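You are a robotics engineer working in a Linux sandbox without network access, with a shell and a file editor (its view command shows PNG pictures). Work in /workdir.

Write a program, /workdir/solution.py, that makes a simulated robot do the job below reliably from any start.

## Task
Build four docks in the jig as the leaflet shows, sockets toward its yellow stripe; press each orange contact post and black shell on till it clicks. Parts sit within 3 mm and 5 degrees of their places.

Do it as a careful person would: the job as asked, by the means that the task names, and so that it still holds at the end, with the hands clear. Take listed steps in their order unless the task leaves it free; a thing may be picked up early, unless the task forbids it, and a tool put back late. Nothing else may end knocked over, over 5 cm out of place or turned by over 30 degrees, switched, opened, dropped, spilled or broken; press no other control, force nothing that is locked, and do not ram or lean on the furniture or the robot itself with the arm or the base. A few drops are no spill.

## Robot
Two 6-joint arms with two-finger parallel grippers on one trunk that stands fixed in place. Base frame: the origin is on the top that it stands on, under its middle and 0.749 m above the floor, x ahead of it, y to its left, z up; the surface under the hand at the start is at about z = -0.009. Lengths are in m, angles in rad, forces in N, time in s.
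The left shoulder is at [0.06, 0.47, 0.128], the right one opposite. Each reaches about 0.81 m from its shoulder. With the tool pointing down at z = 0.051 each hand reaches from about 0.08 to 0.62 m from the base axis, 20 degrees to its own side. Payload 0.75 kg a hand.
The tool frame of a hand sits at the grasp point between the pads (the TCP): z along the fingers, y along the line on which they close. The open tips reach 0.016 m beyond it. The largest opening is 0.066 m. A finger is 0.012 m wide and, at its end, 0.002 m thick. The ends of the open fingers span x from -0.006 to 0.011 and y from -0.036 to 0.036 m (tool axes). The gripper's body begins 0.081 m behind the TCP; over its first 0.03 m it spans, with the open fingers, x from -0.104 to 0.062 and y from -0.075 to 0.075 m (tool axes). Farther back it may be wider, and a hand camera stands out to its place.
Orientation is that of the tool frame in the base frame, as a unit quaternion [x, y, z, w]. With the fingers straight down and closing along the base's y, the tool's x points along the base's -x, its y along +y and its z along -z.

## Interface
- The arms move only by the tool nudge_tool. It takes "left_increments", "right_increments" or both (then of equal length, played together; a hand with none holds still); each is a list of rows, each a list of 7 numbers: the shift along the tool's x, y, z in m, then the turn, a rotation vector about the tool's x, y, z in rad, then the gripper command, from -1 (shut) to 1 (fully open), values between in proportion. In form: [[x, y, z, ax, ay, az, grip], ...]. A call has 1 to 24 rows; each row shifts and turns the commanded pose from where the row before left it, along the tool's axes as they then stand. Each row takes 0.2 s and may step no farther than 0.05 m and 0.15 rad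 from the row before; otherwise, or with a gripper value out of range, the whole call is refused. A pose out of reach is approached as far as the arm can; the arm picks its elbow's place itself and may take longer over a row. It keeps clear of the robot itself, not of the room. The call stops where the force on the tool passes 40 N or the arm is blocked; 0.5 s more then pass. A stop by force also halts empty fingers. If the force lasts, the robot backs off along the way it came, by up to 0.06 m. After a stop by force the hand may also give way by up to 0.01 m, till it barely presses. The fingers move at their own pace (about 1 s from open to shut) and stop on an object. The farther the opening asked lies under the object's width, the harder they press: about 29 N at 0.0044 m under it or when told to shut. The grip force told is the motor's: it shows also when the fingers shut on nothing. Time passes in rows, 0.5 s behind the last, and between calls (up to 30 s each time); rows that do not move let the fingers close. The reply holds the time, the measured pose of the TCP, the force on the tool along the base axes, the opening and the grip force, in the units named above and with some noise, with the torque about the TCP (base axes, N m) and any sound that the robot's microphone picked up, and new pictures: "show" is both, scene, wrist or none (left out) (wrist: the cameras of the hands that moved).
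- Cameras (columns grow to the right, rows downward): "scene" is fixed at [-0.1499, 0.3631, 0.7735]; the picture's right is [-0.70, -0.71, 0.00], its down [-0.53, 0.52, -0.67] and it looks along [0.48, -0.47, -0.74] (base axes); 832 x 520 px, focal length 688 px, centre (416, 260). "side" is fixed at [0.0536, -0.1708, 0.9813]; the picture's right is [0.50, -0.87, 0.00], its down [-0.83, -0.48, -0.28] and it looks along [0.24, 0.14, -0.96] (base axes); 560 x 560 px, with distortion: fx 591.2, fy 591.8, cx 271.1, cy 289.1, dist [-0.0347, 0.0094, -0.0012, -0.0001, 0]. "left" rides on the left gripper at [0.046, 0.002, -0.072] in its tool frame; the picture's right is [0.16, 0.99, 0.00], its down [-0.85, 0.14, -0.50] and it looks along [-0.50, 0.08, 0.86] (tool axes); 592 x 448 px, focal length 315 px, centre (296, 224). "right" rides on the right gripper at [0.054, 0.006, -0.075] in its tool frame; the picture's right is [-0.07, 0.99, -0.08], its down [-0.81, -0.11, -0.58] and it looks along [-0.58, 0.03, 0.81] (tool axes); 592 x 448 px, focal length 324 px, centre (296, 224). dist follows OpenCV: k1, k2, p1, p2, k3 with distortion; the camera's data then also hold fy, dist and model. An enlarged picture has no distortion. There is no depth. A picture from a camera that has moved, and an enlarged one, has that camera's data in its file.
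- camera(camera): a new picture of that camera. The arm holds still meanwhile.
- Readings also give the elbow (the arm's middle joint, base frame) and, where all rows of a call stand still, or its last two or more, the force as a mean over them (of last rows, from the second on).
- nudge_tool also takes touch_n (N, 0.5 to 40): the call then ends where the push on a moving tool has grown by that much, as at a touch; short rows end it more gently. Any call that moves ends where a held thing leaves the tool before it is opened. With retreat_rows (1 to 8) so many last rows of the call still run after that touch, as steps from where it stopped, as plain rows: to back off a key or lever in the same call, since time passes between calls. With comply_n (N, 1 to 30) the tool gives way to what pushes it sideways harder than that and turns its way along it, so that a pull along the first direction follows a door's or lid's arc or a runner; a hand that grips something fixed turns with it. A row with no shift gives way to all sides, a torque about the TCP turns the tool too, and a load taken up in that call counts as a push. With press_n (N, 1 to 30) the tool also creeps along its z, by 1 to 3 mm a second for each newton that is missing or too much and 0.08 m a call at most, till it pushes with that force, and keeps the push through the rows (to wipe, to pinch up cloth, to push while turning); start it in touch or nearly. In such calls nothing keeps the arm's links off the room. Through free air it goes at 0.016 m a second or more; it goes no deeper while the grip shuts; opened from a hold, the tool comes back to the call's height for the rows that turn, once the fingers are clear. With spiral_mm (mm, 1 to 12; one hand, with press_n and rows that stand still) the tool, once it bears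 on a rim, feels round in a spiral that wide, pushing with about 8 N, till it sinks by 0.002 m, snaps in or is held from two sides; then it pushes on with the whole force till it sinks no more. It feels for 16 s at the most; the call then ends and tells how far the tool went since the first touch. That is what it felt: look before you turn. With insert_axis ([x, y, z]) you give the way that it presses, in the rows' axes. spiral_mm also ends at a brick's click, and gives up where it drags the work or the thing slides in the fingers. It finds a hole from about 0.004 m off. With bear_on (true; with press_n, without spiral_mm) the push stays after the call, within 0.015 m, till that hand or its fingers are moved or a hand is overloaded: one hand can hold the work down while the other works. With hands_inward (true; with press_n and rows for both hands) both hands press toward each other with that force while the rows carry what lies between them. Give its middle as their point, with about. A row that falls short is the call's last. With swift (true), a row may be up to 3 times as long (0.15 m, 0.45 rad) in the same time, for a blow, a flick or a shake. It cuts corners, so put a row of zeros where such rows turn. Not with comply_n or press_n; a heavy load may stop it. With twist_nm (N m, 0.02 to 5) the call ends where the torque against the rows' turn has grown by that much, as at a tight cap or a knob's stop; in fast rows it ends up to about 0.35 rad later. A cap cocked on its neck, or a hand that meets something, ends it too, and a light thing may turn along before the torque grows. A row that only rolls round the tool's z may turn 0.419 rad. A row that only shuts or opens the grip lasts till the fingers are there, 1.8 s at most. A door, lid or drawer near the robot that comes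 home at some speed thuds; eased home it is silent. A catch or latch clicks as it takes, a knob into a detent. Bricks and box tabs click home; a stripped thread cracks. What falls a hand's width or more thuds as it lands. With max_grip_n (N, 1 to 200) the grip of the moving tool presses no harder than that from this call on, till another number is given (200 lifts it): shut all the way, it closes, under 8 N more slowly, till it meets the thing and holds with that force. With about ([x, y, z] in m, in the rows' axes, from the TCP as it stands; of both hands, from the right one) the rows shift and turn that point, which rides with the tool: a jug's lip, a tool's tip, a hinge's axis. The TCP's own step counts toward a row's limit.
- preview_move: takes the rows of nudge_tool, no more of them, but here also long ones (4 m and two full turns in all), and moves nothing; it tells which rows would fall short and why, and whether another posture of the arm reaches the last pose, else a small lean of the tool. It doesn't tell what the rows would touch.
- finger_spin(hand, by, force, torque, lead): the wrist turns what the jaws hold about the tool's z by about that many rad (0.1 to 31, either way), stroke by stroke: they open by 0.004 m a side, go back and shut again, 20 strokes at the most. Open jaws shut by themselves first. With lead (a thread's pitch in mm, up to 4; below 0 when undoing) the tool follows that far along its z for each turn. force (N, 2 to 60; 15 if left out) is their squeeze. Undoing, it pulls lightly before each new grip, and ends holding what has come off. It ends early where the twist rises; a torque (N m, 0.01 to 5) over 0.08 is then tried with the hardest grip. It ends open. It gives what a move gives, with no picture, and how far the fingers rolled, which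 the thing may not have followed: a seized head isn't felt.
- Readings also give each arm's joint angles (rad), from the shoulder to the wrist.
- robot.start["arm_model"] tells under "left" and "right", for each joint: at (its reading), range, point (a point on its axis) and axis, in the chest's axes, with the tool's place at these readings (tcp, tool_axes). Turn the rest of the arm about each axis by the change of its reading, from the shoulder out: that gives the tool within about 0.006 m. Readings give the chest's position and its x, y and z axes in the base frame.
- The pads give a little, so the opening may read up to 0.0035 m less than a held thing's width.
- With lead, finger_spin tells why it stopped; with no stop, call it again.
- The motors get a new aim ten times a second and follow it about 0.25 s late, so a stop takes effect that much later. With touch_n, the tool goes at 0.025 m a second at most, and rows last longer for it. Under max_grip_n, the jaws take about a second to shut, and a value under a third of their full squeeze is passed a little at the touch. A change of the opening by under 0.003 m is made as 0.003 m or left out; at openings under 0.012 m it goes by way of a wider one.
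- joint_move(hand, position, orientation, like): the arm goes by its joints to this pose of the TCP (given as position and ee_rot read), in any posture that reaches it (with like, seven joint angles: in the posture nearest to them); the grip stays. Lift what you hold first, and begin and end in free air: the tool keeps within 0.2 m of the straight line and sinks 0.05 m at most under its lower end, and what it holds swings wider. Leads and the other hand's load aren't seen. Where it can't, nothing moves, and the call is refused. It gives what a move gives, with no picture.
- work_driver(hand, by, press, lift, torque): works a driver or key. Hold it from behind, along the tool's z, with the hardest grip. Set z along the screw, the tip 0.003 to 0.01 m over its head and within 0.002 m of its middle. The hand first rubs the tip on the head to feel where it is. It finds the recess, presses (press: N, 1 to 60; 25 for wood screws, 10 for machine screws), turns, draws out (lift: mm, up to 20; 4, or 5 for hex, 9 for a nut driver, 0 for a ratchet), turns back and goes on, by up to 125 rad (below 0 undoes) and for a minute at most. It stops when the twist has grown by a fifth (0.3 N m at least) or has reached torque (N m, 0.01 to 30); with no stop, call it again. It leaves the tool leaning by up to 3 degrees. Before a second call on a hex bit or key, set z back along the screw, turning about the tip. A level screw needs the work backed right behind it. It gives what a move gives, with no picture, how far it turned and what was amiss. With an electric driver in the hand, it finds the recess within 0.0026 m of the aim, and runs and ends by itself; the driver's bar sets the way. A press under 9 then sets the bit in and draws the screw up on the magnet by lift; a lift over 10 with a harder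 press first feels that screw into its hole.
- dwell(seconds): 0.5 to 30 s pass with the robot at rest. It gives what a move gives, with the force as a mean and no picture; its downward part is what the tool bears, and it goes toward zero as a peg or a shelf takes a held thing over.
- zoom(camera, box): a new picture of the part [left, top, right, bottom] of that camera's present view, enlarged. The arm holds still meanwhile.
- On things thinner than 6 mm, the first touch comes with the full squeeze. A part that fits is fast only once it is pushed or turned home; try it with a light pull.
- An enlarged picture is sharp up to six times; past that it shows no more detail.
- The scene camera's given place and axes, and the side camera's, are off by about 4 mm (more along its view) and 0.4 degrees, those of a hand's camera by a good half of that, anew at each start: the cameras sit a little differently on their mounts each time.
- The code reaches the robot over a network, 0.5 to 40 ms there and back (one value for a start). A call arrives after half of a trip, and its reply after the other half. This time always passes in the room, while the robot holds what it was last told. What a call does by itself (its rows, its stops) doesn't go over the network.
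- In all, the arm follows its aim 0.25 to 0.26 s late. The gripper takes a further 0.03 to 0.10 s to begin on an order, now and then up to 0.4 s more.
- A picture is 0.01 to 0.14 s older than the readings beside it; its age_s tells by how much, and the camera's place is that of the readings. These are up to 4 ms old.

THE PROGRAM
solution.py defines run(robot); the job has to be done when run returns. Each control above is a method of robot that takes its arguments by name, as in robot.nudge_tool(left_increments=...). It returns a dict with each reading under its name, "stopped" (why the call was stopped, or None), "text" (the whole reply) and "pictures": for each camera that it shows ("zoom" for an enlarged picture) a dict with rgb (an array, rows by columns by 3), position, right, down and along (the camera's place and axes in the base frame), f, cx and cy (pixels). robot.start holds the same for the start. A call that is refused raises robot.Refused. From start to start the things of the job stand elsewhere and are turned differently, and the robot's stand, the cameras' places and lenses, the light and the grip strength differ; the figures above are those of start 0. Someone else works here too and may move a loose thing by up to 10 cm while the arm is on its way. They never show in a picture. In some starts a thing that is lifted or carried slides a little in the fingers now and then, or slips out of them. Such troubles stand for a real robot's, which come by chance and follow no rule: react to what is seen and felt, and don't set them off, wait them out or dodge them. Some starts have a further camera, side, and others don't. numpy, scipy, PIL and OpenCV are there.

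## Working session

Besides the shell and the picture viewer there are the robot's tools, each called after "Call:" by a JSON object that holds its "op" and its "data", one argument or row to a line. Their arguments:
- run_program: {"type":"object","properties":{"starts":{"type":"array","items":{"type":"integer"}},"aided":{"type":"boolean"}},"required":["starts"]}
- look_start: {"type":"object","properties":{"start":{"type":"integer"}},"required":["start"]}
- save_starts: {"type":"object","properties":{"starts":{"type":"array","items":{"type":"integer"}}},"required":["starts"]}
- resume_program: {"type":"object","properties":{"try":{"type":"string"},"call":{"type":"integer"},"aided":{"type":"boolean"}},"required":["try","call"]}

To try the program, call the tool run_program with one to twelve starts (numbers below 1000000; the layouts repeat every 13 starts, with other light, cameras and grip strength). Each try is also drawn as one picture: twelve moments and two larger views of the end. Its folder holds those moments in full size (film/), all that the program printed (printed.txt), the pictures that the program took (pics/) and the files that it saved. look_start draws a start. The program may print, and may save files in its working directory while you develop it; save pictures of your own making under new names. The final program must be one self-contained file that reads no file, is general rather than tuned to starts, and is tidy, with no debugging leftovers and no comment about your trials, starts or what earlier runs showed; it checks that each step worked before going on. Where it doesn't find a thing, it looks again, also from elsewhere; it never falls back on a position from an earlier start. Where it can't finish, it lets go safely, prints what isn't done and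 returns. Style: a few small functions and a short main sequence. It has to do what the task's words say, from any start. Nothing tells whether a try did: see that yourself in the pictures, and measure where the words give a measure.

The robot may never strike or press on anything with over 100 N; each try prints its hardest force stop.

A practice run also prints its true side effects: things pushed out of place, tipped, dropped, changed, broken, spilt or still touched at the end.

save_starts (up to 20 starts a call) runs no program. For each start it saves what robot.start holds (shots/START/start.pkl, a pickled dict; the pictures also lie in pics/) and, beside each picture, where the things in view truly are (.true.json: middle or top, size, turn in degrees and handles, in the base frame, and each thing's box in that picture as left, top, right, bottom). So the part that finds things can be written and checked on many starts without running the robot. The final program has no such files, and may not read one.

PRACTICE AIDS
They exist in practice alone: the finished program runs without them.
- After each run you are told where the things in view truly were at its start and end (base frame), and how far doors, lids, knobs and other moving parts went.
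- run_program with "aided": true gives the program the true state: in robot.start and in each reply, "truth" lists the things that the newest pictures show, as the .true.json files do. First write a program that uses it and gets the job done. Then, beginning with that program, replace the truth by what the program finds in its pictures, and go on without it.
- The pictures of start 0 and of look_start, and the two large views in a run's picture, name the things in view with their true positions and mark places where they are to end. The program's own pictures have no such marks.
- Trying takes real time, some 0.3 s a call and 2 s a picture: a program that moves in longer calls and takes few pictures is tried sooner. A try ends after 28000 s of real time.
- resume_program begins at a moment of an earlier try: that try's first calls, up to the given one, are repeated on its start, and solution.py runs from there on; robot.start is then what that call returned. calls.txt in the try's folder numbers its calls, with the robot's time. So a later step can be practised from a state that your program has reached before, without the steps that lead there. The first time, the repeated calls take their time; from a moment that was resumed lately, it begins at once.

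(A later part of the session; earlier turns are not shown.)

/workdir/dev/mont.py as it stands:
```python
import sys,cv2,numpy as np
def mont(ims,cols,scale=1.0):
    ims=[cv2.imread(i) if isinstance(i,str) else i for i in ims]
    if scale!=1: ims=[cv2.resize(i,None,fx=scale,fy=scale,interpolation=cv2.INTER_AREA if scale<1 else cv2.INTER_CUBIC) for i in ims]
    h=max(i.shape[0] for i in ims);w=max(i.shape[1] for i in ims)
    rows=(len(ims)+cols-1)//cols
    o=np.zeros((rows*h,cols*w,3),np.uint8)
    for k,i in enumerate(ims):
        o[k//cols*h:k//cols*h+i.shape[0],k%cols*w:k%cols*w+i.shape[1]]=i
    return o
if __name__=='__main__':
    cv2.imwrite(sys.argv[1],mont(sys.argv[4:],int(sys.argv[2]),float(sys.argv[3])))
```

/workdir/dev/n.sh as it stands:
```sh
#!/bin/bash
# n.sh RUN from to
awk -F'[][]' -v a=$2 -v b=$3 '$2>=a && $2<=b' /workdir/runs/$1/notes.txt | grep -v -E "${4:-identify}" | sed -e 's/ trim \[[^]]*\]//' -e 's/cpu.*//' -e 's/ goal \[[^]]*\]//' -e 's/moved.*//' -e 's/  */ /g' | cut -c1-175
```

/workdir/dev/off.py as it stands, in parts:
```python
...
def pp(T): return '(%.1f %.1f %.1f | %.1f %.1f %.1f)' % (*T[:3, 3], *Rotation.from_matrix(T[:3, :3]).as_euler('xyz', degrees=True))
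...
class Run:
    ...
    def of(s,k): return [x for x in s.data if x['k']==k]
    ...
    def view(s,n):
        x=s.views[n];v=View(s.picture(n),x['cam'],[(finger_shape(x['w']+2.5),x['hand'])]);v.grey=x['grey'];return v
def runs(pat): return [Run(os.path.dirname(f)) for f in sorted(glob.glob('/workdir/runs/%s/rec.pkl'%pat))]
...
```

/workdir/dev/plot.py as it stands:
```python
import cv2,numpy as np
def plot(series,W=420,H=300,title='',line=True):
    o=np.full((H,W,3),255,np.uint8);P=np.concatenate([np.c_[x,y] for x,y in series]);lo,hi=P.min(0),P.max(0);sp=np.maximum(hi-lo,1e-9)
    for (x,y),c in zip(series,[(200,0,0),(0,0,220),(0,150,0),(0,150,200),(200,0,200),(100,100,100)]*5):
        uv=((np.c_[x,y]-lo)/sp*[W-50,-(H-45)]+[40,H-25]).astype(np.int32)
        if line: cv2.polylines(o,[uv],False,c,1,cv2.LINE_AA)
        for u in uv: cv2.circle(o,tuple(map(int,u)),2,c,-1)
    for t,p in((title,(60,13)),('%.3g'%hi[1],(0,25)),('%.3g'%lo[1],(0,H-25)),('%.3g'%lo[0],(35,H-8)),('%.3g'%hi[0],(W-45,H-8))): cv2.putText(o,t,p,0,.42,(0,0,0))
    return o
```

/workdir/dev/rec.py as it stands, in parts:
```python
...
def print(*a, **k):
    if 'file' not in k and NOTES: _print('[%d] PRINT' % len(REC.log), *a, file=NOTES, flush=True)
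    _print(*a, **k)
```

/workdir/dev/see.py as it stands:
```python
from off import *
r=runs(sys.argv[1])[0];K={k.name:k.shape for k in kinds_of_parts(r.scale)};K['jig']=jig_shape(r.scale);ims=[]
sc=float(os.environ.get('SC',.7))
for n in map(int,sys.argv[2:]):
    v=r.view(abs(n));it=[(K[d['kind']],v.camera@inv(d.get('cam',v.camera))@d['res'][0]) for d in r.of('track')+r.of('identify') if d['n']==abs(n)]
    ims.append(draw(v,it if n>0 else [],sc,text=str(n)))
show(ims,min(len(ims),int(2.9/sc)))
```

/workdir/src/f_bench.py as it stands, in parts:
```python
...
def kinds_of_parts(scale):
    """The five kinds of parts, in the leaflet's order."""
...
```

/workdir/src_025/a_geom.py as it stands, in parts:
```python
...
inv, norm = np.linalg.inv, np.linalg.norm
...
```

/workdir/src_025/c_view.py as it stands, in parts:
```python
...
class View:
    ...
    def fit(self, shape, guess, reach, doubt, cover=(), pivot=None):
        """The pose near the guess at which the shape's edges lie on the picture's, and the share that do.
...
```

Call:
{"op": "run_program", "data": {
  "starts": [26,28,30,33,37,42,45,48]
}}

```text
start 26: the program ran to its end; ended at 2445 s after 1143 calls; force stops 0; side effects: none; picture: runs/026_start26/film.png
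truly, at the start (base frame, m): base plate middle [0.25, 0.165, 0.006], turned -108.0 degrees; circuit board middle [0.41, 0.063, 0.008], turned -83.0 degrees; ring weight middle [0.33, 0.122, 0.0], turned -154.0 degrees; base plate middle [0.276, 0.243, 0.006], turned -29.0 degrees; circuit board middle [0.418, -0.005, 0.008], turned -83.0 degrees; ring weight middle [0.342, 0.061, 0.004], turned -83.0 degrees; base plate middle [0.354, 0.167, 0.006], turned -109.0 degrees; circuit board middle [0.426, -0.073, 0.008], turned -83.0 degrees; ring weight middle [0.333, 0.029, 0.0], turned -47.0 degrees; base plate middle [0.369, 0.239, 0.006], turned -66.0 degrees; circuit board middle [0.435, -0.141, 0.008], turned -83.0 degrees; ring weight middle [0.355, -0.009, 0.0], turned -35.0 degrees; contact post middle [0.354, -0.09, 0.013], turned 96.0 degrees; dock shell middle [0.315, -0.267, 0.017], turned -49.0 degrees; contact post middle [0.38, -0.126, 0.001], turned 176.0 degrees; dock shell middle [0.302, -0.343, 0.017], turned 90.0 degrees
truly, at the end (base frame, m): base plate middle [0.257, 0.047, 0.019], turned -83.0 degrees; circuit board middle [0.266, -0.022, 0.02], turned -83.0 degrees; ring weight middle [0.267, 0.048, 0.02], turned -104.0 degrees; base plate middle [0.283, -0.162, 0.019], turned -83.0 degrees; circuit board middle [0.275, -0.092, 0.02], turned -83.0 degrees; ring weight middle [0.276, -0.021, 0.02], turned -85.0 degrees; base plate middle [0.274, -0.092, 0.019], turned -83.0 degrees; circuit board middle [0.283, -0.162, 0.02], turned -83.0 degrees; ring weight middle [0.284, -0.091, 0.02], turned -16.0 degrees; base plate middle [0.266, -0.023, 0.019], turned -83.0 degrees; circuit board middle [0.258, 0.047, 0.02], turned -83.0 degrees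; ring weight middle [0.293, -0.161, 0.02], turned 57.0 degrees; contact post middle [0.249, 0.045, 0.035], turned 97.0 degrees; dock shell middle [0.266, -0.023, 0.034], turned -82.0 degrees; contact post middle [0.257, -0.023, 0.035], turned -83.0 degrees; dock shell middle [0.257, 0.047, 0.034], turned -83.0 degrees
Setback: the left arm stopped: stopped in row 4 (left hand): the held thing left the tool; the commanded pose is now the measured one.
Setback: the right arm stopped: stopped in row 5 (right hand): the held thing left the tool; the commanded pose is now the measured one.
Dock 1 is done.
Dock 2 is done.
Dock 3 is done.
Dock 4 is done.
calls 1143 real 2574 in robot 2145 cpu 287 MB [266, 230]

start 28: the program ran to its end; ended at 9660 s after 3755 calls; force stops 1, the hardest at 40 N; side effects: none; picture: runs/026_start28/film.png
truly, at the start (base frame, m): base plate middle [0.288, 0.128, 0.012], turned -174.0 degrees; circuit board middle [0.423, 0.042, 0.014], turned -84.0 degrees; ring weight middle [0.342, 0.093, 0.009], turned 4.0 degrees; base plate middle [0.266, 0.221, 0.012], turned 64.0 degrees; circuit board middle [0.43, -0.025, 0.014], turned -84.0 degrees; ring weight middle [0.351, 0.058, 0.006], turned 129.0 degrees; base plate middle [0.369, 0.146, 0.012], turned -59.0 degrees; circuit board middle [0.438, -0.092, 0.014], turned -84.0 degrees; ring weight middle [0.361, -0.002, 0.01], turned -84.0 degrees; base plate middle [0.395, 0.221, 0.012], turned -16.0 degrees; circuit board middle [0.445, -0.159, 0.014], turned -84.0 degrees; ring weight middle [0.366, -0.045, 0.01], turned -84.0 degrees; contact post middle [0.353, -0.083, 0.007], turned -174.0 degrees; dock shell middle [0.334, -0.285, 0.023], turned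 -101.0 degrees; contact post middle [0.364, -0.137, 0.018], turned 91.0 degrees; dock shell middle [0.3, -0.358, 0.023], turned -57.0 degrees
truly, at the end (base frame, m): base plate middle [0.296, -0.178, 0.025], turned -84.0 degrees; circuit board middle [0.274, 0.029, 0.026], turned -85.0 degrees; ring weight middle [0.297, -0.108, 0.026], turned -3.0 degrees; base plate middle [0.281, -0.04, 0.025], turned -84.0 degrees; circuit board middle [0.288, -0.109, 0.026], turned -84.0 degrees; ring weight middle [0.284, 0.03, 0.026], turned 74.0 degrees; base plate middle [0.273, 0.029, 0.025], turned -84.0 degrees; circuit board middle [0.2, -0.142, 0.002], turned -84.0 degrees; ring weight middle [0.209, -0.141, 0.002], turned -57.0 degrees; base plate middle [0.288, -0.11, 0.025], turned -84.0 degrees; circuit board middle [0.297, -0.178, 0.026], turned -83.0 degrees; ring weight middle [0.306, -0.176, 0.026], turned -151.0 degrees; contact post middle [0.191, -0.143, 0.016], turned 96.0 degrees; dock shell middle [0.296, -0.178, 0.039], turned -84.0 degrees; contact post middle [0.265, 0.028, 0.04], turned 97.0 degrees; dock shell middle [0.178, -0.024, 0.017], turned -83.0 degrees
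Setback: a ring is not where it was.
Setback: the right arm stopped: stopped in row 23 (right hand): the held thing left the tool; the commanded pose is now the measured one.
Setback: the right arm stopped: stopped in row 4 (right hand): the force on the tool passed its limit at 40 N (the readings are from after the stop); the commanded pose is now the measured one.
Setback: no board was found.
Setback: no board was found.
Setback: no board was found.
Setback: no board was found.
Setback: no board was found.
Setback: no board was found.
Setback: no board was found.
Traceback (most recent call last):
  File "solution.py", line 1558, in run
    try: (globals().get('main') or _main)(REC)
         ~~~~~~~~~~~~~~~~~~~~~~~~~~~~~~~~^^^^^
  File "solution.py", line 1518, in run
    build_dock(bench, nest)
    ~~~~~~~~~~^^^^^^^^^^^^^
  File "solution.py", line 1484, in build_dock
    if setbacks < 10 and (lacking(bench, nest) or askew(bench, nest)) and not bench.attempt(advance, nest):
                                                                              ~~~~~~~~~~~~~^^^^^^^^^^^^^^^
  File "solution.py", line 896, in attempt
    step(self, *details)
    ~~~~^^^^^^^^^^^^^^^^
  File "solution.py", line 1651, in advance
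    if TRIES.count(TRIES[-1]) > 9: raise RuntimeError('too many tries')
                                   ^^^^^^^^^^^^^^^^^^^^^^^^^^^^^^^^^^^^
RuntimeError: too many tries

calls 3755 real 7203 in robot 6645 cpu 424 MB [674, 661]

start 30: the program ran to its end; ended at 2096 s after 1034 calls; force stops 0; side effects: none; picture: runs/026_start30/film.png
truly, at the start (base frame, m): base plate middle [0.266, 0.182, 0.009], turned 6.0 degrees; circuit board middle [0.376, 0.04, 0.012], turned -105.0 degrees; ring weight middle [0.323, 0.104, 0.007], turned -105.0 degrees; base plate middle [0.285, 0.253, 0.009], turned -117.0 degrees; circuit board middle [0.359, -0.026, 0.012], turned -105.0 degrees; ring weight middle [0.328, 0.07, 0.004], turned -77.0 degrees; base plate middle [0.364, 0.136, 0.009], turned -107.0 degrees; circuit board middle [0.342, -0.092, 0.012], turned -105.0 degrees; ring weight middle [0.301, 0.02, 0.007], turned -105.0 degrees; base plate middle [0.374, 0.226, 0.009], turned -130.0 degrees; circuit board middle [0.325, -0.159, 0.012], turned -105.0 degrees; ring weight middle [0.291, -0.022, 0.007], turned -105.0 degrees; contact post middle [0.284, -0.054, 0.016], turned -88.0 degrees; dock shell middle [0.153, -0.242, 0.02], turned 58.0 degrees; contact post middle [0.272, -0.095, 0.016], turned 67.0 degrees; dock shell middle [0.113, -0.31, 0.02], turned 158.0 degrees
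truly, at the end (base frame, m): base plate middle [0.21, 0.013, 0.023], turned -105.0 degrees; circuit board middle [0.229, 0.08, 0.023], turned -104.0 degrees; ring weight middle [0.22, 0.01, 0.024], turned -97.0 degrees; base plate middle [0.228, 0.08, 0.023], turned -105.0 degrees; circuit board middle [0.192, -0.056, 0.023], turned -104.0 degrees; ring weight middle [0.238, 0.078, 0.024], turned -134.0 degrees; base plate middle [0.175, -0.123, 0.023], turned -105.0 degrees; circuit board middle [0.211, 0.012, 0.023], turned -104.0 degrees; ring weight middle [0.203, -0.057, 0.024], turned -101.0 degrees; base plate middle [0.192, -0.055, 0.023], turned -105.0 degrees; circuit board middle [0.176, -0.123, 0.023], turned -105.0 degrees; ring weight middle [0.185, -0.126, 0.024], turned -36.0 degrees; contact post middle [0.22, 0.082, 0.038], turned -104.0 degrees; dock shell middle [0.228, 0.08, 0.037], turned -105.0 degrees; contact post middle [0.183, -0.053, 0.038], turned 75.0 degrees; dock shell middle [0.21, 0.013, 0.037], turned -106.0 degrees
Dock 1 is done.
Dock 2 is done.
Dock 3 is done.
Dock 4 is done.
calls 1034 real 2259 in robot 1936 cpu 197 MB [240, 240]

start 33: the program ran to its end; ended at 2871 s after 1323 calls; force stops 1, the hardest at 40 N; side effects: none; picture: runs/026_start33/film.png
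truly, at the start (base frame, m): base plate middle [0.263, 0.23, 0.007], turned 118.0 degrees; circuit board middle [0.393, 0.143, 0.009], turned -86.0 degrees; ring weight middle [0.344, 0.19, 0.001], turned 167.0 degrees; base plate middle [0.239, 0.457, 0.001], turned -144.0 degrees; circuit board middle [0.399, 0.073, 0.009], turned -86.0 degrees; ring weight middle [0.324, 0.143, 0.005], turned -86.0 degrees; base plate middle [0.341, 0.252, 0.007], turned 180.0 degrees; circuit board middle [0.404, 0.003, 0.009], turned -86.0 degrees; ring weight middle [0.327, 0.099, 0.005], turned -86.0 degrees; base plate middle [0.389, 0.323, 0.007], turned -84.0 degrees; circuit board middle [0.409, -0.067, 0.009], turned -86.0 degrees; ring weight middle [0.343, -0.024, 0.005], turned 111.0 degrees; contact post middle [0.307, 0.177, 0.002], turned 62.0 degrees; dock shell middle [0.284, -0.181, 0.018], turned -53.0 degrees; contact post middle [0.354, -0.065, 0.002], turned -150.0 degrees; dock shell middle [0.288, -0.265, 0.018], turned 178.0 degrees
truly, at the end (base frame, m): base plate middle [0.241, 0.062, 0.021], turned -86.0 degrees; circuit board middle [0.247, -0.01, 0.021], turned -87.0 degrees; ring weight middle [0.246, 0.136, 0.022], turned 161.0 degrees; base plate middle [0.251, -0.082, 0.021], turned -86.0 degrees; circuit board middle [0.236, 0.135, 0.021], turned -86.0 degrees; ring weight middle [0.252, 0.062, 0.022], turned -88.0 degrees; base plate middle [0.235, 0.134, 0.021], turned -86.0 degrees; circuit board middle [0.252, -0.083, 0.021], turned -86.0 degrees; ring weight middle [0.262, -0.082, 0.022], turned -64.0 degrees; base plate middle [0.246, -0.01, 0.021], turned -86.0 degrees; ring weight middle [0.257, -0.01, 0.022], turned 178.0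 degrees; contact post middle [0.238, -0.011, 0.036], turned 92.0 degrees; dock shell middle [0.241, 0.062, 0.035], turned -86.0 degrees; contact post middle [0.242, -0.084, 0.036], turned 94.0 degrees; dock shell middle [0.235, 0.134, 0.035], turned -86.0 degrees; contact post middle [0.232, 0.061, 0.036], turned -86.0 degrees
Setback: the left arm stopped: stopped in row 4 (left hand): the force on the tool passed its limit at 40 N (the readings are from after the stop); the commanded pose is now the measured one.
Dock 1 is done.
Dock 2 is done.
Dock 3 is done.
Dock 4 is done.
calls 1323 real 2990 in robot 2573 cpu 272 MB [260, 260]

start 37: the program ran to its end; ended at 2365 s after 1115 calls; force stops 1, the hardest at 40 N; side effects: none; picture: runs/026_start37/film.png
truly, at the start (base frame, m): base plate middle [0.276, 0.203, 0.011], turned -118.0 degrees; circuit board middle [0.405, 0.093, 0.013], turned -93.0 degrees; ring weight middle [0.348, 0.132, 0.005], turned 168.0 degrees; base plate middle [0.272, 0.28, 0.011], turned -96.0 degrees; circuit board middle [0.401, 0.025, 0.013], turned -93.0 degrees; ring weight middle [0.338, 0.103, 0.009], turned -93.0 degrees; base plate middle [0.365, 0.2, 0.011], turned 143.0 degrees; circuit board middle [0.397, -0.053, 0.013], turned 114.0 degrees; ring weight middle [0.335, 0.059, 0.009], turned -93.0 degrees; base plate middle [0.412, 0.274, 0.011], turned 170.0 degrees; circuit board middle [0.393, -0.113, 0.013], turned -93.0 degrees; ring weight middle [0.332, 0.015, 0.009], turned -93.0 degrees; contact post middle [0.161, -0.191, 0.0], turned -20.0 degrees; dock shell middle [0.248, -0.226, 0.022], turned 48.0 degrees; contact post middle [0.309, -0.079, 0.018], turned -100.0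 degrees; dock shell middle [0.22, -0.3, 0.022], turned 111.0 degrees
truly, at the end (base frame, m): base plate middle [0.25, 0.106, 0.025], turned -93.0 degrees; circuit board middle [0.248, 0.034, 0.025], turned -94.0 degrees; ring weight middle [0.26, 0.105, 0.026], turned -113.0 degrees; base plate middle [0.239, -0.106, 0.025], turned -93.0 degrees; circuit board middle [0.25, 0.106, 0.025], turned -93.0 degrees; ring weight middle [0.253, -0.038, 0.026], turned -88.0 degrees; base plate middle [0.242, -0.036, 0.025], turned -93.0 degrees; circuit board middle [0.243, -0.037, 0.025], turned -93.0 degrees; ring weight middle [0.258, 0.034, 0.026], turned -89.0 degrees; base plate middle [0.247, 0.034, 0.025], turned -93.0 degrees; circuit board middle [0.24, -0.106, 0.025], turned -93.0 degrees; ring weight middle [0.249, -0.107, 0.026], turned -73.0 degrees; contact post middle [0.239, 0.035, 0.04], turned 86.0 degrees; dock shell middle [0.25, 0.106, 0.039], turned -93.0 degrees; contact post middle [0.241, 0.107, 0.04], turned -92.0 degrees; dock shell middle [0.239, -0.106, 0.039], turned -93.0 degrees
Setback: the left arm stopped: stopped in row 4 (left hand): the force on the tool passed its limit at 40 N (the readings are from after the stop); the commanded pose is now the measured one.
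Dock 1 is done.
Dock 2 is done.
Dock 3 is done.
Dock 4 is done.
calls 1115 real 2421 in robot 2055 cpu 226 MB [256, 219]

start 42: the program ran to its end; ended at 2629 s after 1189 calls; force stops 0; side effects: none; picture: runs/026_start42/film.png
truly, at the start (base frame, m): base plate middle [0.3, 0.172, 0.009], turned -120.0 degrees; circuit board middle [0.414, 0.047, 0.012], turned -101.0 degrees; ring weight middle [0.342, 0.102, 0.004], turned -10.0 degrees; base plate middle [0.348, 0.355, 0.004], turned 6.0 degrees; circuit board middle [0.401, -0.021, 0.012], turned -101.0 degrees; ring weight middle [0.348, 0.065, 0.008], turned -101.0 degrees; base plate middle [0.38, 0.178, 0.009], turned -137.0 degrees; circuit board middle [0.389, -0.089, 0.012], turned -101.0 degrees; ring weight middle [0.34, 0.022, 0.008], turned -101.0 degrees; base plate middle [0.443, 0.231, 0.009], turned 75.0 degrees; circuit board middle [0.376, -0.157, 0.012], turned -101.0 degrees; ring weight middle [0.347, -0.008, 0.004], turned 37.0 degrees; contact post middle [0.307, -0.057, 0.016], turned -113.0 degrees; dock shell middle [0.218, -0.231, 0.021], turned 3.0 degrees; contact post middle [0.325, -0.17, 0.004], turned -128.0 degrees; dock shell middle [0.197, -0.32, 0.021], turned -61.0 degrees
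truly, at the end (base frame, m): base plate middle [0.262, 0.078, 0.023], turned -101.0 degrees; circuit board middle [0.263, 0.077, 0.024], turned -101.0 degrees; ring weight middle [0.271, 0.075, 0.024], turned -32.0 degrees; base plate middle [0.223, -0.13, 0.023], turned -101.0 degrees; circuit board middle [0.25, 0.009, 0.024], turned -101.0 degrees; ring weight middle [0.259, 0.008, 0.024], turned 165.0 degrees; base plate middle [0.236, -0.061, 0.023], turned -101.0 degrees; circuit board middle [0.238, -0.061, 0.024], turned -100.0 degrees; ring weight middle [0.247, -0.063, 0.024], turned -76.0 degrees; base plate middle [0.249, 0.009, 0.023], turned -101.0 degrees; circuit board middle [0.223, -0.131, 0.024], turned -102.0 degrees; ring weight middle [0.233, -0.133, 0.024], turned 113.0 degrees; contact post middle [0.253, 0.079, 0.038], turned -101.0 degrees; dock shell middle [0.262, 0.078, 0.037], turned -101.0 degrees; contact post middle [0.214, -0.129, 0.038], turned -102.0 degrees; dock shell middle [0.249, 0.009, 0.037], turned -101.0 degrees
Setback: a ring is not where it was.
Dock 1 is done.
Dock 2 is done.
Dock 3 is done.
Dock 4 is done.
calls 1189 real 2681 in robot 2247 cpu 284 MB [261, 261]

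start 45: the program ran to its end; ended at 2727 s after 1213 calls; force stops 0; side effects: none; picture: runs/026_start45/film.png
truly, at the start (base frame, m): base plate middle [0.188, 0.191, 0.013], turned -148.0 degrees; circuit board middle [0.316, 0.045, 0.015], turned -97.0 degrees; ring weight middle [0.268, 0.092, 0.007], turned -16.0 degrees; base plate middle [0.209, 0.252, 0.013], turned -109.0 degrees; circuit board middle [0.308, -0.021, 0.015], turned -97.0 degrees; ring weight middle [0.239, 0.039, 0.007], turned -140.0 degrees; base plate middle [0.268, 0.154, 0.013], turned -6.0 degrees; circuit board middle [0.301, -0.087, 0.015], turned -97.0 degrees; ring weight middle [0.246, -0.19, 0.007], turned -175.0 degrees; base plate middle [0.335, 0.225, 0.013], turned 40.0 degrees; circuit board middle [0.293, -0.153, 0.015], turned -97.0 degrees; ring weight middle [0.231, -0.014, 0.007], turned 176.0 degrees; contact post middle [0.258, -0.067, 0.008], turned 141.0 degrees; dock shell middle [0.133, -0.259, 0.023], turned -93.0 degrees; contact post middle [0.197, -0.204, 0.008], turned 132.0 degrees; dock shell middle [0.178, -0.336, 0.023], turned -15.0 degrees
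truly, at the end (base frame, m): base plate middle [0.167, 0.065, 0.026], turned -97.0 degrees; circuit board middle [0.167, 0.065, 0.026], turned -96.0 degrees; ring weight middle [0.177, 0.064, 0.027], turned 18.0 degrees; base plate middle [0.152, -0.071, 0.026], turned -97.0 degrees; circuit board middle [0.161, -0.003, 0.026], turned -97.0 degrees; ring weight middle [0.17, -0.005, 0.027], turned 134.0 degrees; base plate middle [0.144, -0.139, 0.026], turned -97.0 degrees; circuit board middle [0.145, -0.139, 0.026], turned -97.0 degrees; ring weight middle [0.154, -0.14, 0.027], turned 150.0 degrees; base plate middle [0.16, -0.003, 0.026], turned -97.0 degrees; circuit board middle [0.153, -0.071, 0.026], turned -97.0 degrees; ring weight middle [0.162, -0.072, 0.027], turned -160.0 degrees; contact post middle [0.158, 0.066, 0.041], turned 83.0 degrees; dock shell middle [0.144, -0.139, 0.039], turned -97.0 degrees; contact post middle [0.144, -0.07, 0.041], turned 84.0 degrees; dock shell middle [0.167, 0.065, 0.039], turned -97.0 degrees
Dock 1 is done.
Dock 2 is done.
Dock 3 is done.
Dock 4 is done.
calls 1213 real 2869 in robot 2415 cpu 309 MB [275, 238]

start 48: the program ran to its end; ended at 2318 s after 1100 calls; force stops 1, the hardest at 40 N; side effects: none; picture: runs/026_start48/film.png
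truly, at the start (base frame, m): base plate middle [0.219, 0.169, 0.007], turned 31.0 degrees; circuit board middle [0.351, 0.068, 0.009], turned -90.0 degrees; ring weight middle [0.294, 0.103, 0.001], turned 60.0 degrees; base plate middle [0.22, 0.258, 0.007], turned -97.0 degrees; circuit board middle [0.344, 0.004, 0.009], turned -56.0 degrees; ring weight middle [0.283, 0.074, 0.005], turned -90.0 degrees; base plate middle [0.311, 0.161, 0.007], turned 119.0 degrees; circuit board middle [0.35, -0.069, 0.009], turned -90.0 degrees; ring weight middle [0.283, 0.031, 0.005], turned -90.0 degrees; base plate middle [0.319, 0.265, 0.007], turned -83.0 degrees; circuit board middle [0.362, -0.142, 0.009], turned 59.0 degrees; ring weight middle [0.286, -0.028, 0.001], turned 46.0 degrees; contact post middle [0.295, -0.117, 0.002], turned -82.0 degrees; dock shell middle [0.214, -0.247, 0.018], turned 86.0 degrees; contact post middle [0.298, -0.091, 0.002], turned 158.0 degrees; dock shell middle [0.212, -0.324, 0.018], turned -8.0 degrees
truly, at the end (base frame, m): base plate middle [0.196, -0.139, 0.02], turned -90.0 degrees; circuit board middle [0.197, 0.002, 0.021], turned -90.0 degrees; ring weight middle [0.206, -0.069, 0.021], turned 110.0 degrees; base plate middle [0.196, 0.072, 0.02], turned -90.0 degrees; circuit board middle [0.196, 0.072, 0.021], turned -90.0 degrees; ring weight middle [0.207, 0.072, 0.021], turned -112.0 degrees; base plate middle [0.196, 0.002, 0.02], turned -90.0 degrees; circuit board middle [0.197, -0.069, 0.021], turned -90.0 degrees; ring weight middle [0.207, -0.139, 0.021], turned 2.0 degrees; base plate middle [0.195, -0.069, 0.02], turned -91.0 degrees; circuit board middle [0.197, -0.139, 0.021], turned -90.0 degrees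; ring weight middle [0.207, 0.002, 0.021], turned 112.0 degrees; contact post middle [0.188, 0.002, 0.036], turned -90.0 degrees; dock shell middle [0.196, 0.072, 0.034], turned -91.0 degrees; contact post middle [0.187, -0.069, 0.036], turned -90.0 degrees; dock shell middle [0.196, -0.139, 0.034], turned -90.0 degrees
Setback: the left arm stopped: stopped in row 2 (left hand): the force on the tool passed its limit at 40 N (the readings are from after the stop); the commanded pose is now the measured one.
Dock 1 is done.
Dock 2 is done.
Dock 3 is done.
Dock 4 is done.
calls 1100 real 2471 in robot 2147 cpu 211 MB [243, 205]
```

```bash
cd /workdir/dev && grep -H PRINT ../runs/026_start*/notes.txt | grep Setback | cut -c9-150; cat /tmp/syn1.txt | grep -v " OK " | cut -c1-200; grep -c " OK " /tmp/syn1.txt
```

```text
026_start26/notes.txt:[148] PRINT Setback: the left arm stopped: stopped in row 4 (left hand): the held thing left the tool; the commanded pos
026_start26/notes.txt:[964] PRINT Setback: the right arm stopped: stopped in row 5 (right hand): the held thing left the tool; the commanded p
026_start28/notes.txt:[225] PRINT Setback: a ring is not where it was.
026_start28/notes.txt:[382] PRINT Setback: the right arm stopped: stopped in row 23 (right hand): the held thing left the tool; the commanded 
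026_start28/notes.txt:[1240] PRINT Setback: the right arm stopped: stopped in row 4 (right hand): the force on the tool passed its limit at 40
026_start28/notes.txt:[1716] PRINT Setback: no board was found.
026_start28/notes.txt:[2046] PRINT Setback: no board was found.
026_start28/notes.txt:[2369] PRINT Setback: no board was found.
026_start28/notes.txt:[2698] PRINT Setback: no board was found.
026_start28/notes.txt:[3022] PRINT Setback: no board was found.
026_start28/notes.txt:[3345] PRINT Setback: no board was found.
026_start28/notes.txt:[3668] PRINT Setback: no board was found.
026_start33/notes.txt:[1213] PRINT Setback: the left arm stopped: stopped in row 4 (left hand): the force on the tool passed its limit at 40 N
026_start37/notes.txt:[590] PRINT Setback: the left arm stopped: stopped in row 4 (left hand): the force on the tool passed its limit at 40 N 
026_start42/notes.txt:[920] PRINT Setback: a ring is not where it was.
026_start48/notes.txt:[789] PRINT Setback: the left arm stopped: stopped in row 2 (left hand): the force on the tool passed its limit at 40 N 
Setback: no post can be brought to nest 3.
Setback: no post can be brought to nest 3.
Setback: no post can be brought to nest 3.
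Setback: no post can be brought to nest 3.
seed 61 FAIL (256.5 5.5 18.2 | 0.0 0.0 -85.1) moves 22 worst ['9 shell', '12 post', '23 post'] cpu 79
87
```

View /workdir/runs/026_start28/film.png

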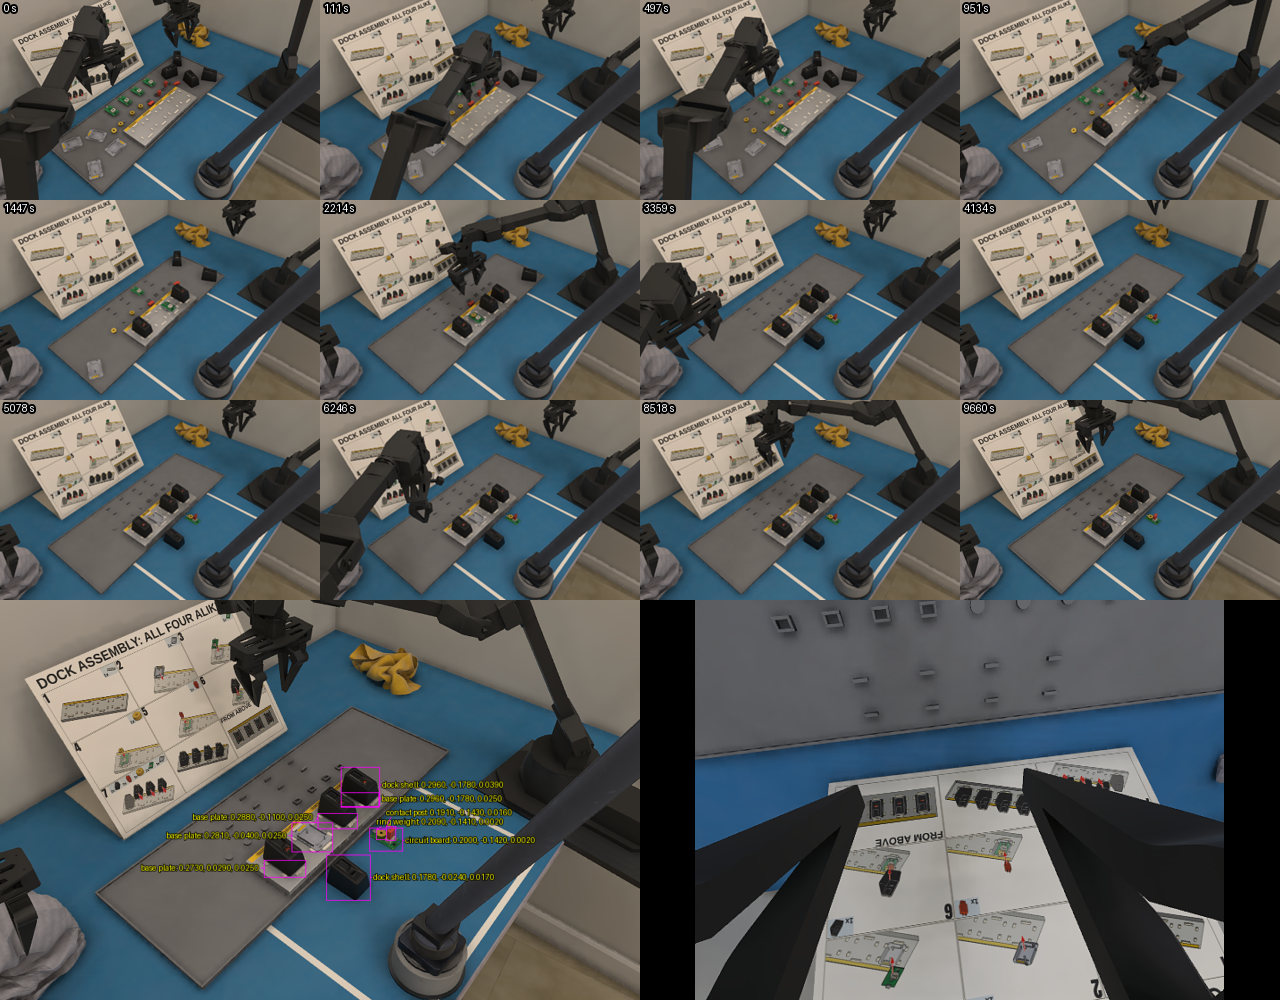

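```bash
cd /workdir/dev && ./n.sh 026_start28 1205 1400 XX | grep -v "grip [0-9]" | head -90
```

```text
[1207] miss [0.99 4.03 46.03|1.6 0.3 -1.5] sc 0.85 0.69 0.50 0.50 0.50 0.50 slid 3.3 F(1 3 1)
[1209] miss [-0.42 2.75 30.71|2.1 0.3 -0.5] sc 0.86 0.65 0.50 0.50 0.50 0.50 slid 4.0 F(-1 -2 2)
[1211] miss [0.29 0.10 28.04|0.8 -0.7 0.0] sc 0.87 0.66 0.50 0.50 0.50 0.50 slid 0.2 F(-6 -9 -2)
[1213] miss [-0.69 0.57 9.72|-0.1 -0.2 -0.2] sc 0.85 0.65 0.50 0.50 0.50 0.50 slid 0.2 F(0 2 2)
[1215] miss [0.10 -0.04 10.11|-0.1 -0.5 -0.1] sc 0.85 0.66 0.50 0.50 0.50 0.50 slid 0.1 F(3 5 1)
[1217] miss [-0.79 0.23 2.50|-1.3 0.5 -0.2] sc 0.85 0.68 0.50 0.50 0.50 0.55 slid 0.2 F(1 1 10)
[1218] push 6 F(-6 -4 11) [1.18 1.53 -0.70|0.9 -0.4 0.7] 
[1219] push 9 F(-5 1 16) [-0.17 0.92 -0.51|1.3 -0.6 0.9] 
[1220] push 12 F(-4 7 24) [-0.17 0.65 0.07|2.1 -0.6 1.1] 
[1221] push 15 F(-4 8 26) [-0.23 0.28 -0.86|2.0 -0.7 1.1] 
[1222] push 18 F(-5 7 30) [-0.65 0.16 -0.48|2.0 -0.9 0.8] 
[1223] push 21 F(-8 3 34) [-0.43 -0.03 -0.02|2.0 -0.8 0.9] 
[1224] push 0 F(-5 -6 -1) [-0.10 -0.53 1.71|-0.1 0.1 0.2] 
[1233] push 6 F(-1 1 18) [1.08 0.53 -0.02|1.0 -0.6 0.2] 
[1234] push 9 F(-5 3 19) [0.42 0.35 -0.19|1.5 -0.7 0.9] 
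[1235] push 12 F(-7 0 23) [0.48 0.72 -0.27|1.9 -0.8 1.1] 
[1236] push 15 F(-5 5 27) [0.33 0.11 -0.23|2.1 -0.9 1.2] 
[1237] push 18 F(-7 2 31) [0.13 0.20 -0.25|2.1 -1.0 1.3] 
[1238] push 21 F(-8 2 31) [0.18 0.10 -0.40|2.1 -1.0 1.4] 
[1239] push 24 F(-6 3 36) [-0.12 0.14 -0.20|1.9 -0.8 1.0] 
[1240] PRINT Setback: the right arm stopped: stopped in row 4 (right hand): the force on the tool passed its limit at 40 N (the readings are from after the stop); the commande
[1245] jig (0.4 0.3 -0.7 | -0.4 0.2 0.1) 0.78
[1245] track board (-35.5 10.9 22.2 | 1.4 2.7 0.5) 0.63 
[1245] refit plate (-35.3 -0.6 0.0 | -0.0 0.0 -0.3) 0.48
[1245] refit board (-34.4 -0.4 5.3 | 0.0 0.0 0.7) 0.43
[1245] refit ring (-34.4 9.5 6.7 | -0.0 -0.0 30.5) 0.45
[1248] identify shell (-34.8 1.7 5.6 | -6.0 0.3 0.5) 0.95 ok
[1251] identify shell (-34.5 2.6 4.8 | -4.5 0.2 0.5) 0.92 ok
[1289] identify shell (-36.8 4.1 4.1 | -3.6 0.3 0.7) 0.85 ok
[1292] identify shell (-34.9 2.1 5.2 | -6.9 0.2 0.5) 0.92 ok
[1327] CHECKPOINT plate nest 1 [3, 3, 3, 3, 4]
[1327] ASIDE shell 1.71 right (-34.9 2.1 5.2 | -6.9 0.2 0.5) to (-59.8 -99.6 -19.6 | -0.0 0.0 0.5)
[1331] track shell (-34.5 1.3 6.3 | -6.9 0.4 0.5) 0.90 
[1334] track shell (-34.4 1.2 6.3 | -6.9 0.3 0.6) 0.95 
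[1343] held shell (-34.7 1.1 18.3 | -7.1 0.2 0.4) 0.91 
[1347] held shell (-60.1 -100.2 -5.7 | -0.1 0.2 0.4) 0.91 
[1351] push 0 F(1 1 2) [0.01 0.06 0.09|0.1 -0.0 0.1] 
[1353] CHECKPOINT plate nest 1 [3, 3, 3, 3, 4]
[1392] identify post (-37.1 -6.3 8.2 | 0.7 0.1 -0.7) 0.98 ok
[1393] identify ring (-37.4 12.4 5.5 | -0.3 -0.5 0.4) 0.70 NO
[1394] identify board (-37.0 3.0 2.9 | 0.2 0.2 -0.7) 0.86 ok
[1395] identify plate (-36.9 3.1 -3.3 | 0.5 0.1 0.2) 0.79 ok
[1395] PLAN plate 1 29.21 right (-37.1 1.1 0.0 | 0.0 0.0 0.2) grip (0.0 0.0 4.5 | 0.0 8.0 -90.0) to (-34.9 0.0 0.0 | 0.0 0.0 0.0) spare 9 
```

```bash
cd /workdir/dev && ./n.sh 026_start28 1185 1207; SC=.8 python see.py 026_start28 1202 1205 1207 1209 1215 1217
```

```text
[1186] grip 52.9 got 52.8 (274.4 7.0 51.8 | 0.1 24.2 116.9)
[1187] track shell (284.8 -11.8 -13.4 | 0.1 0.0 26.4) 0.94 
[1189] track shell (284.9 -11.7 -13.2 | 0.2 0.0 26.5) 0.92 
[1194] grip 0.0 got 36.4 (285.3 -11.9 4.2 | -0.0 24.1 116.5)
[1195] grip 0.0 got 34.0 (285.3 -11.9 4.2 | -0.0 24.1 116.5)
[1197] held shell (284.5 -12.5 -1.1 | 0.0 0.2 26.2) 0.79 
[1203] miss [46.99 -2.79 50.86|-3.0 0.5 1.0] sc 0.78 0.68 0.79 0.84 0.97 0.98 slid 8.1 F(-6 -6 -2)
[1207] miss [0.99 4.03 46.03|1.6 0.3 -1.5] sc 0.85 0.69 0.50 0.50 0.50 0.50 slid 3.3 F(1 3 1)Traceback (most recent call last):
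  File "/workdir/dev/see.py", line 5, in <module>
    v=r.view(abs(n));it=[(K[d['kind']],v.camera@inv(d.get('cam',v.camera))@d['res'][0]) for d in r.of('track')+r.of('identify') if d['n']==abs(n)]
  File "/workdir/dev/off.py", line 20, in view
    x=s.views[n];v=View(s.picture(n),x['cam'],[(finger_shape(x['w']+2.5),x['hand'])]);v.grey=x['grey'];return v
      ~~~~~~~^^^
KeyError: 1202
```

```bash
cd /workdir/dev && SC=.8 python see.py 026_start28 1197 1203 1207 1209 1215 1217
```

```text
(no output)
```

View /tmp/a.png

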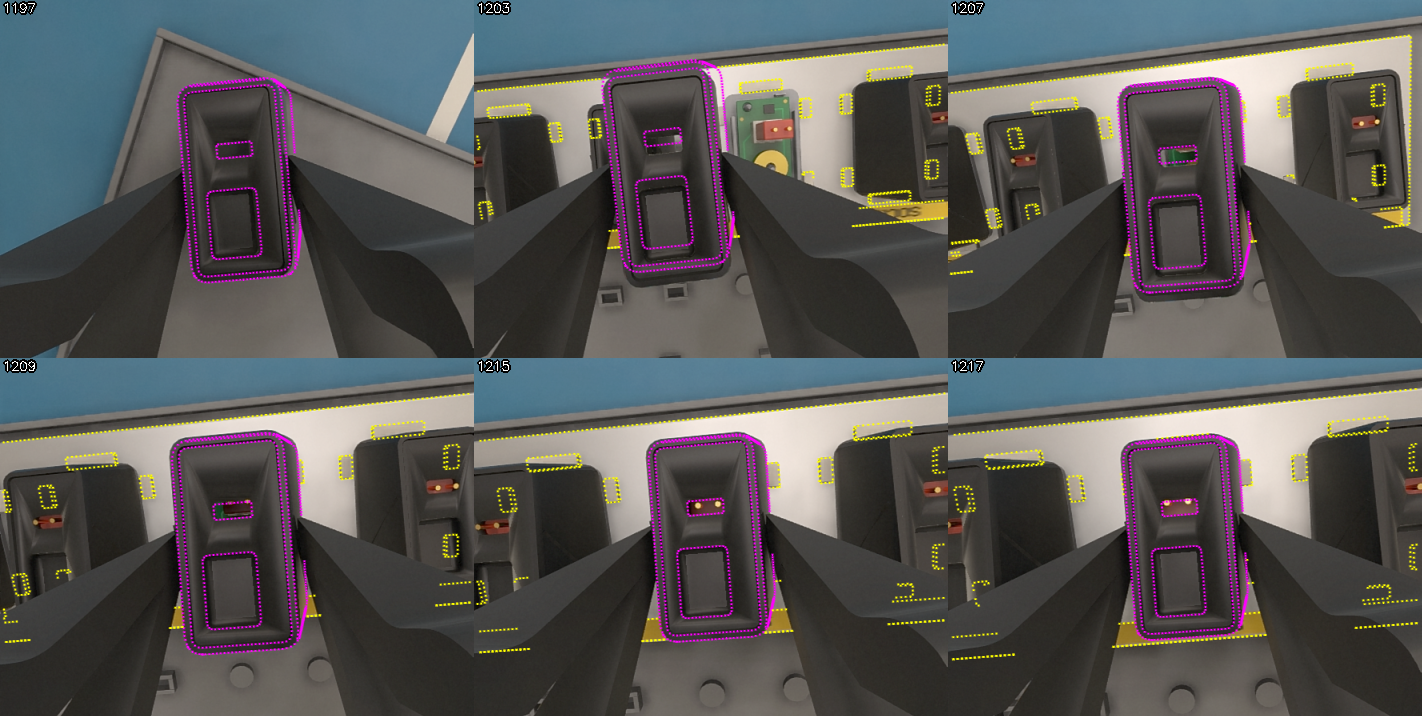

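```bash
cd /workdir/dev && cat w6.py; cat > x1.py <<'E'
from off import *
r=runs('026_start28')[0];K={k.name:k for k in kinds_of_parts(r.scale)}
ds=[d for d in r.of('track') if d['kind']=='shell' and 1196<d['n']<1220]
H0=inv(r.views[ds[0]['n']]['hand'])@ds[0]['guess'];print('at pick',pp(H0))
for d in ds:
    v=r.view(d['n']);h=r.views[d['n']]['hand'];cov=[(K[k].shape,p) for k,p in d['parts']]
    f,s=v.fit(K['shell'].shape,h@H0,1.2,(0.04,.5,2,.005,.02,.02),cov,h)
    f2,s2=v.fit(K['shell'].shape,f,1.2,(2,2,3,.1,.1,.1),cov,h)
    print(d['n'],pp(inv(h)@d['res'][0]),'%.2f'%d['res'][1],'from pick',pp(inv(h)@f),'%.2f'%s,'free',pp(inv(h)@f2),'%.2f'%s2)
E
python x1.py
```

```text
from off import *
import warnings;warnings.simplefilter('ignore')
from multiprocessing import Pool
class B:
    def around(s,*a): return s.c
def job(r):
    r=Run(r);K={k.name:k for k in kinds_of_parts(r.scale)};held=None;out=[];F=[];_f=View.fit
    def f(s,*a,**k): F.append(_f(s,*a,**k));return F[-1]
    View.fit=f
    for d in r.of('track'):
        if d['kind']=='jig': continue
        if d['args'][1] is None: held=None;continue
        x=r.views[d['n']];v=r.view(d['n']);b=B();b.c=[(K[k].shape,T) for k,T in d['parts']];k=K[d['kind']];first=held is None
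        if first: held=inv(x['hand'])@d['guess']
        F.clear();p=Part(k,x['hand']@held);ok=track_held(b,v,p,x['hand']);new=inv(x['hand'])@p.pose;sc=[s for T,s in F if T is p.pose][0]
        out.append((r.name,d['n'],k.name,first,ok,sc,F[0][1],dd(between(np.eye(4),new@inv(held))),dd(between(np.eye(4),inv(x['hand'])@d['res'][0]@inv(d['guess'])@x['hand'])),p.pose));held=new
    View.fit=_f;return out
cv2.setNumThreads(1)
R=sum(Pool(2).map(job,sorted(glob.glob('/workdir/runs/'+sys.argv[1]))),[]);pickle.dump(R,open('/tmp/w6.pkl','wb'))
for o in R:
    if not o[4] or o[5]<.74 or norm(o[7][3:5])>4 or abs(o[7][0])>1: print('%s:%d %s first%d ok%d %.2f (stay %.2f)'%o[:7],o[7].round(1))
print(len(R),'old swings',sum(norm(o[8][3:5])>4 for o in R),'new',sum(norm(o[7][3:5])>4 for o in R))
for k in('plate','board','ring','post','shell'): print(k,np.percentile([o[5] for o in R if o[2]==k],(0,5,50)))
at pick (7.4 0.0 -15.8 | 24.3 0.0 -90.0)
1197 (7.4 0.6 -15.6 | 24.2 0.1 -90.2) 0.79 from pick (7.4 0.6 -15.6 | 24.2 0.1 -90.2) 0.79 free (7.2 1.0 -15.5 | 24.0 0.5 -90.0) 0.80
1203 (6.2 0.6 -23.5 | 21.1 0.0 -89.1) 0.78 from pick (7.3 0.0 -16.2 | 23.6 -0.3 -88.7) 0.70 free (8.7 -0.0 -15.4 | 26.6 -0.4 -88.8) 0.70
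1207 (9.1 -0.5 -24.7 | 22.7 0.8 -90.3) 0.85 from pick (7.4 -0.6 -16.9 | 24.1 -0.6 -89.7) 0.55 free (8.0 -1.1 -18.8 | 23.0 0.3 -90.3) 0.69
1209 (9.8 0.1 -20.8 | 24.8 1.0 -90.3) 0.86 from pick (5.8 -0.1 -18.8 | 18.4 0.5 -89.8) 0.68 free (8.4 0.2 -20.5 | 23.1 1.0 -90.1) 0.95
1211 (9.9 0.2 -20.6 | 25.2 1.1 -90.3) 0.87 from pick (5.8 -0.1 -18.8 | 18.5 0.6 -89.9) 0.67 free (8.3 0.2 -20.4 | 23.1 1.0 -90.1) 0.96
1213 (9.7 0.2 -20.7 | 24.8 1.1 -90.3) 0.85 from pick (5.8 -0.1 -18.9 | 18.4 0.6 -89.9) 0.69 free (8.2 0.2 -20.5 | 22.9 1.0 -90.1) 0.95
1215 (9.8 0.2 -20.6 | 24.9 1.1 -90.3) 0.85 from pick (5.8 -0.0 -18.8 | 18.4 0.6 -89.9) 0.69 free (8.3 0.2 -20.4 | 23.0 1.0 -90.1) 0.94
1217 (9.5 0.2 -20.6 | 24.3 1.1 -90.4) 0.85 from pick (6.9 -0.3 -17.9 | 22.0 0.7 -90.6) 0.67 free (8.0 0.2 -20.5 | 22.1 1.0 -90.1) 0.95
```

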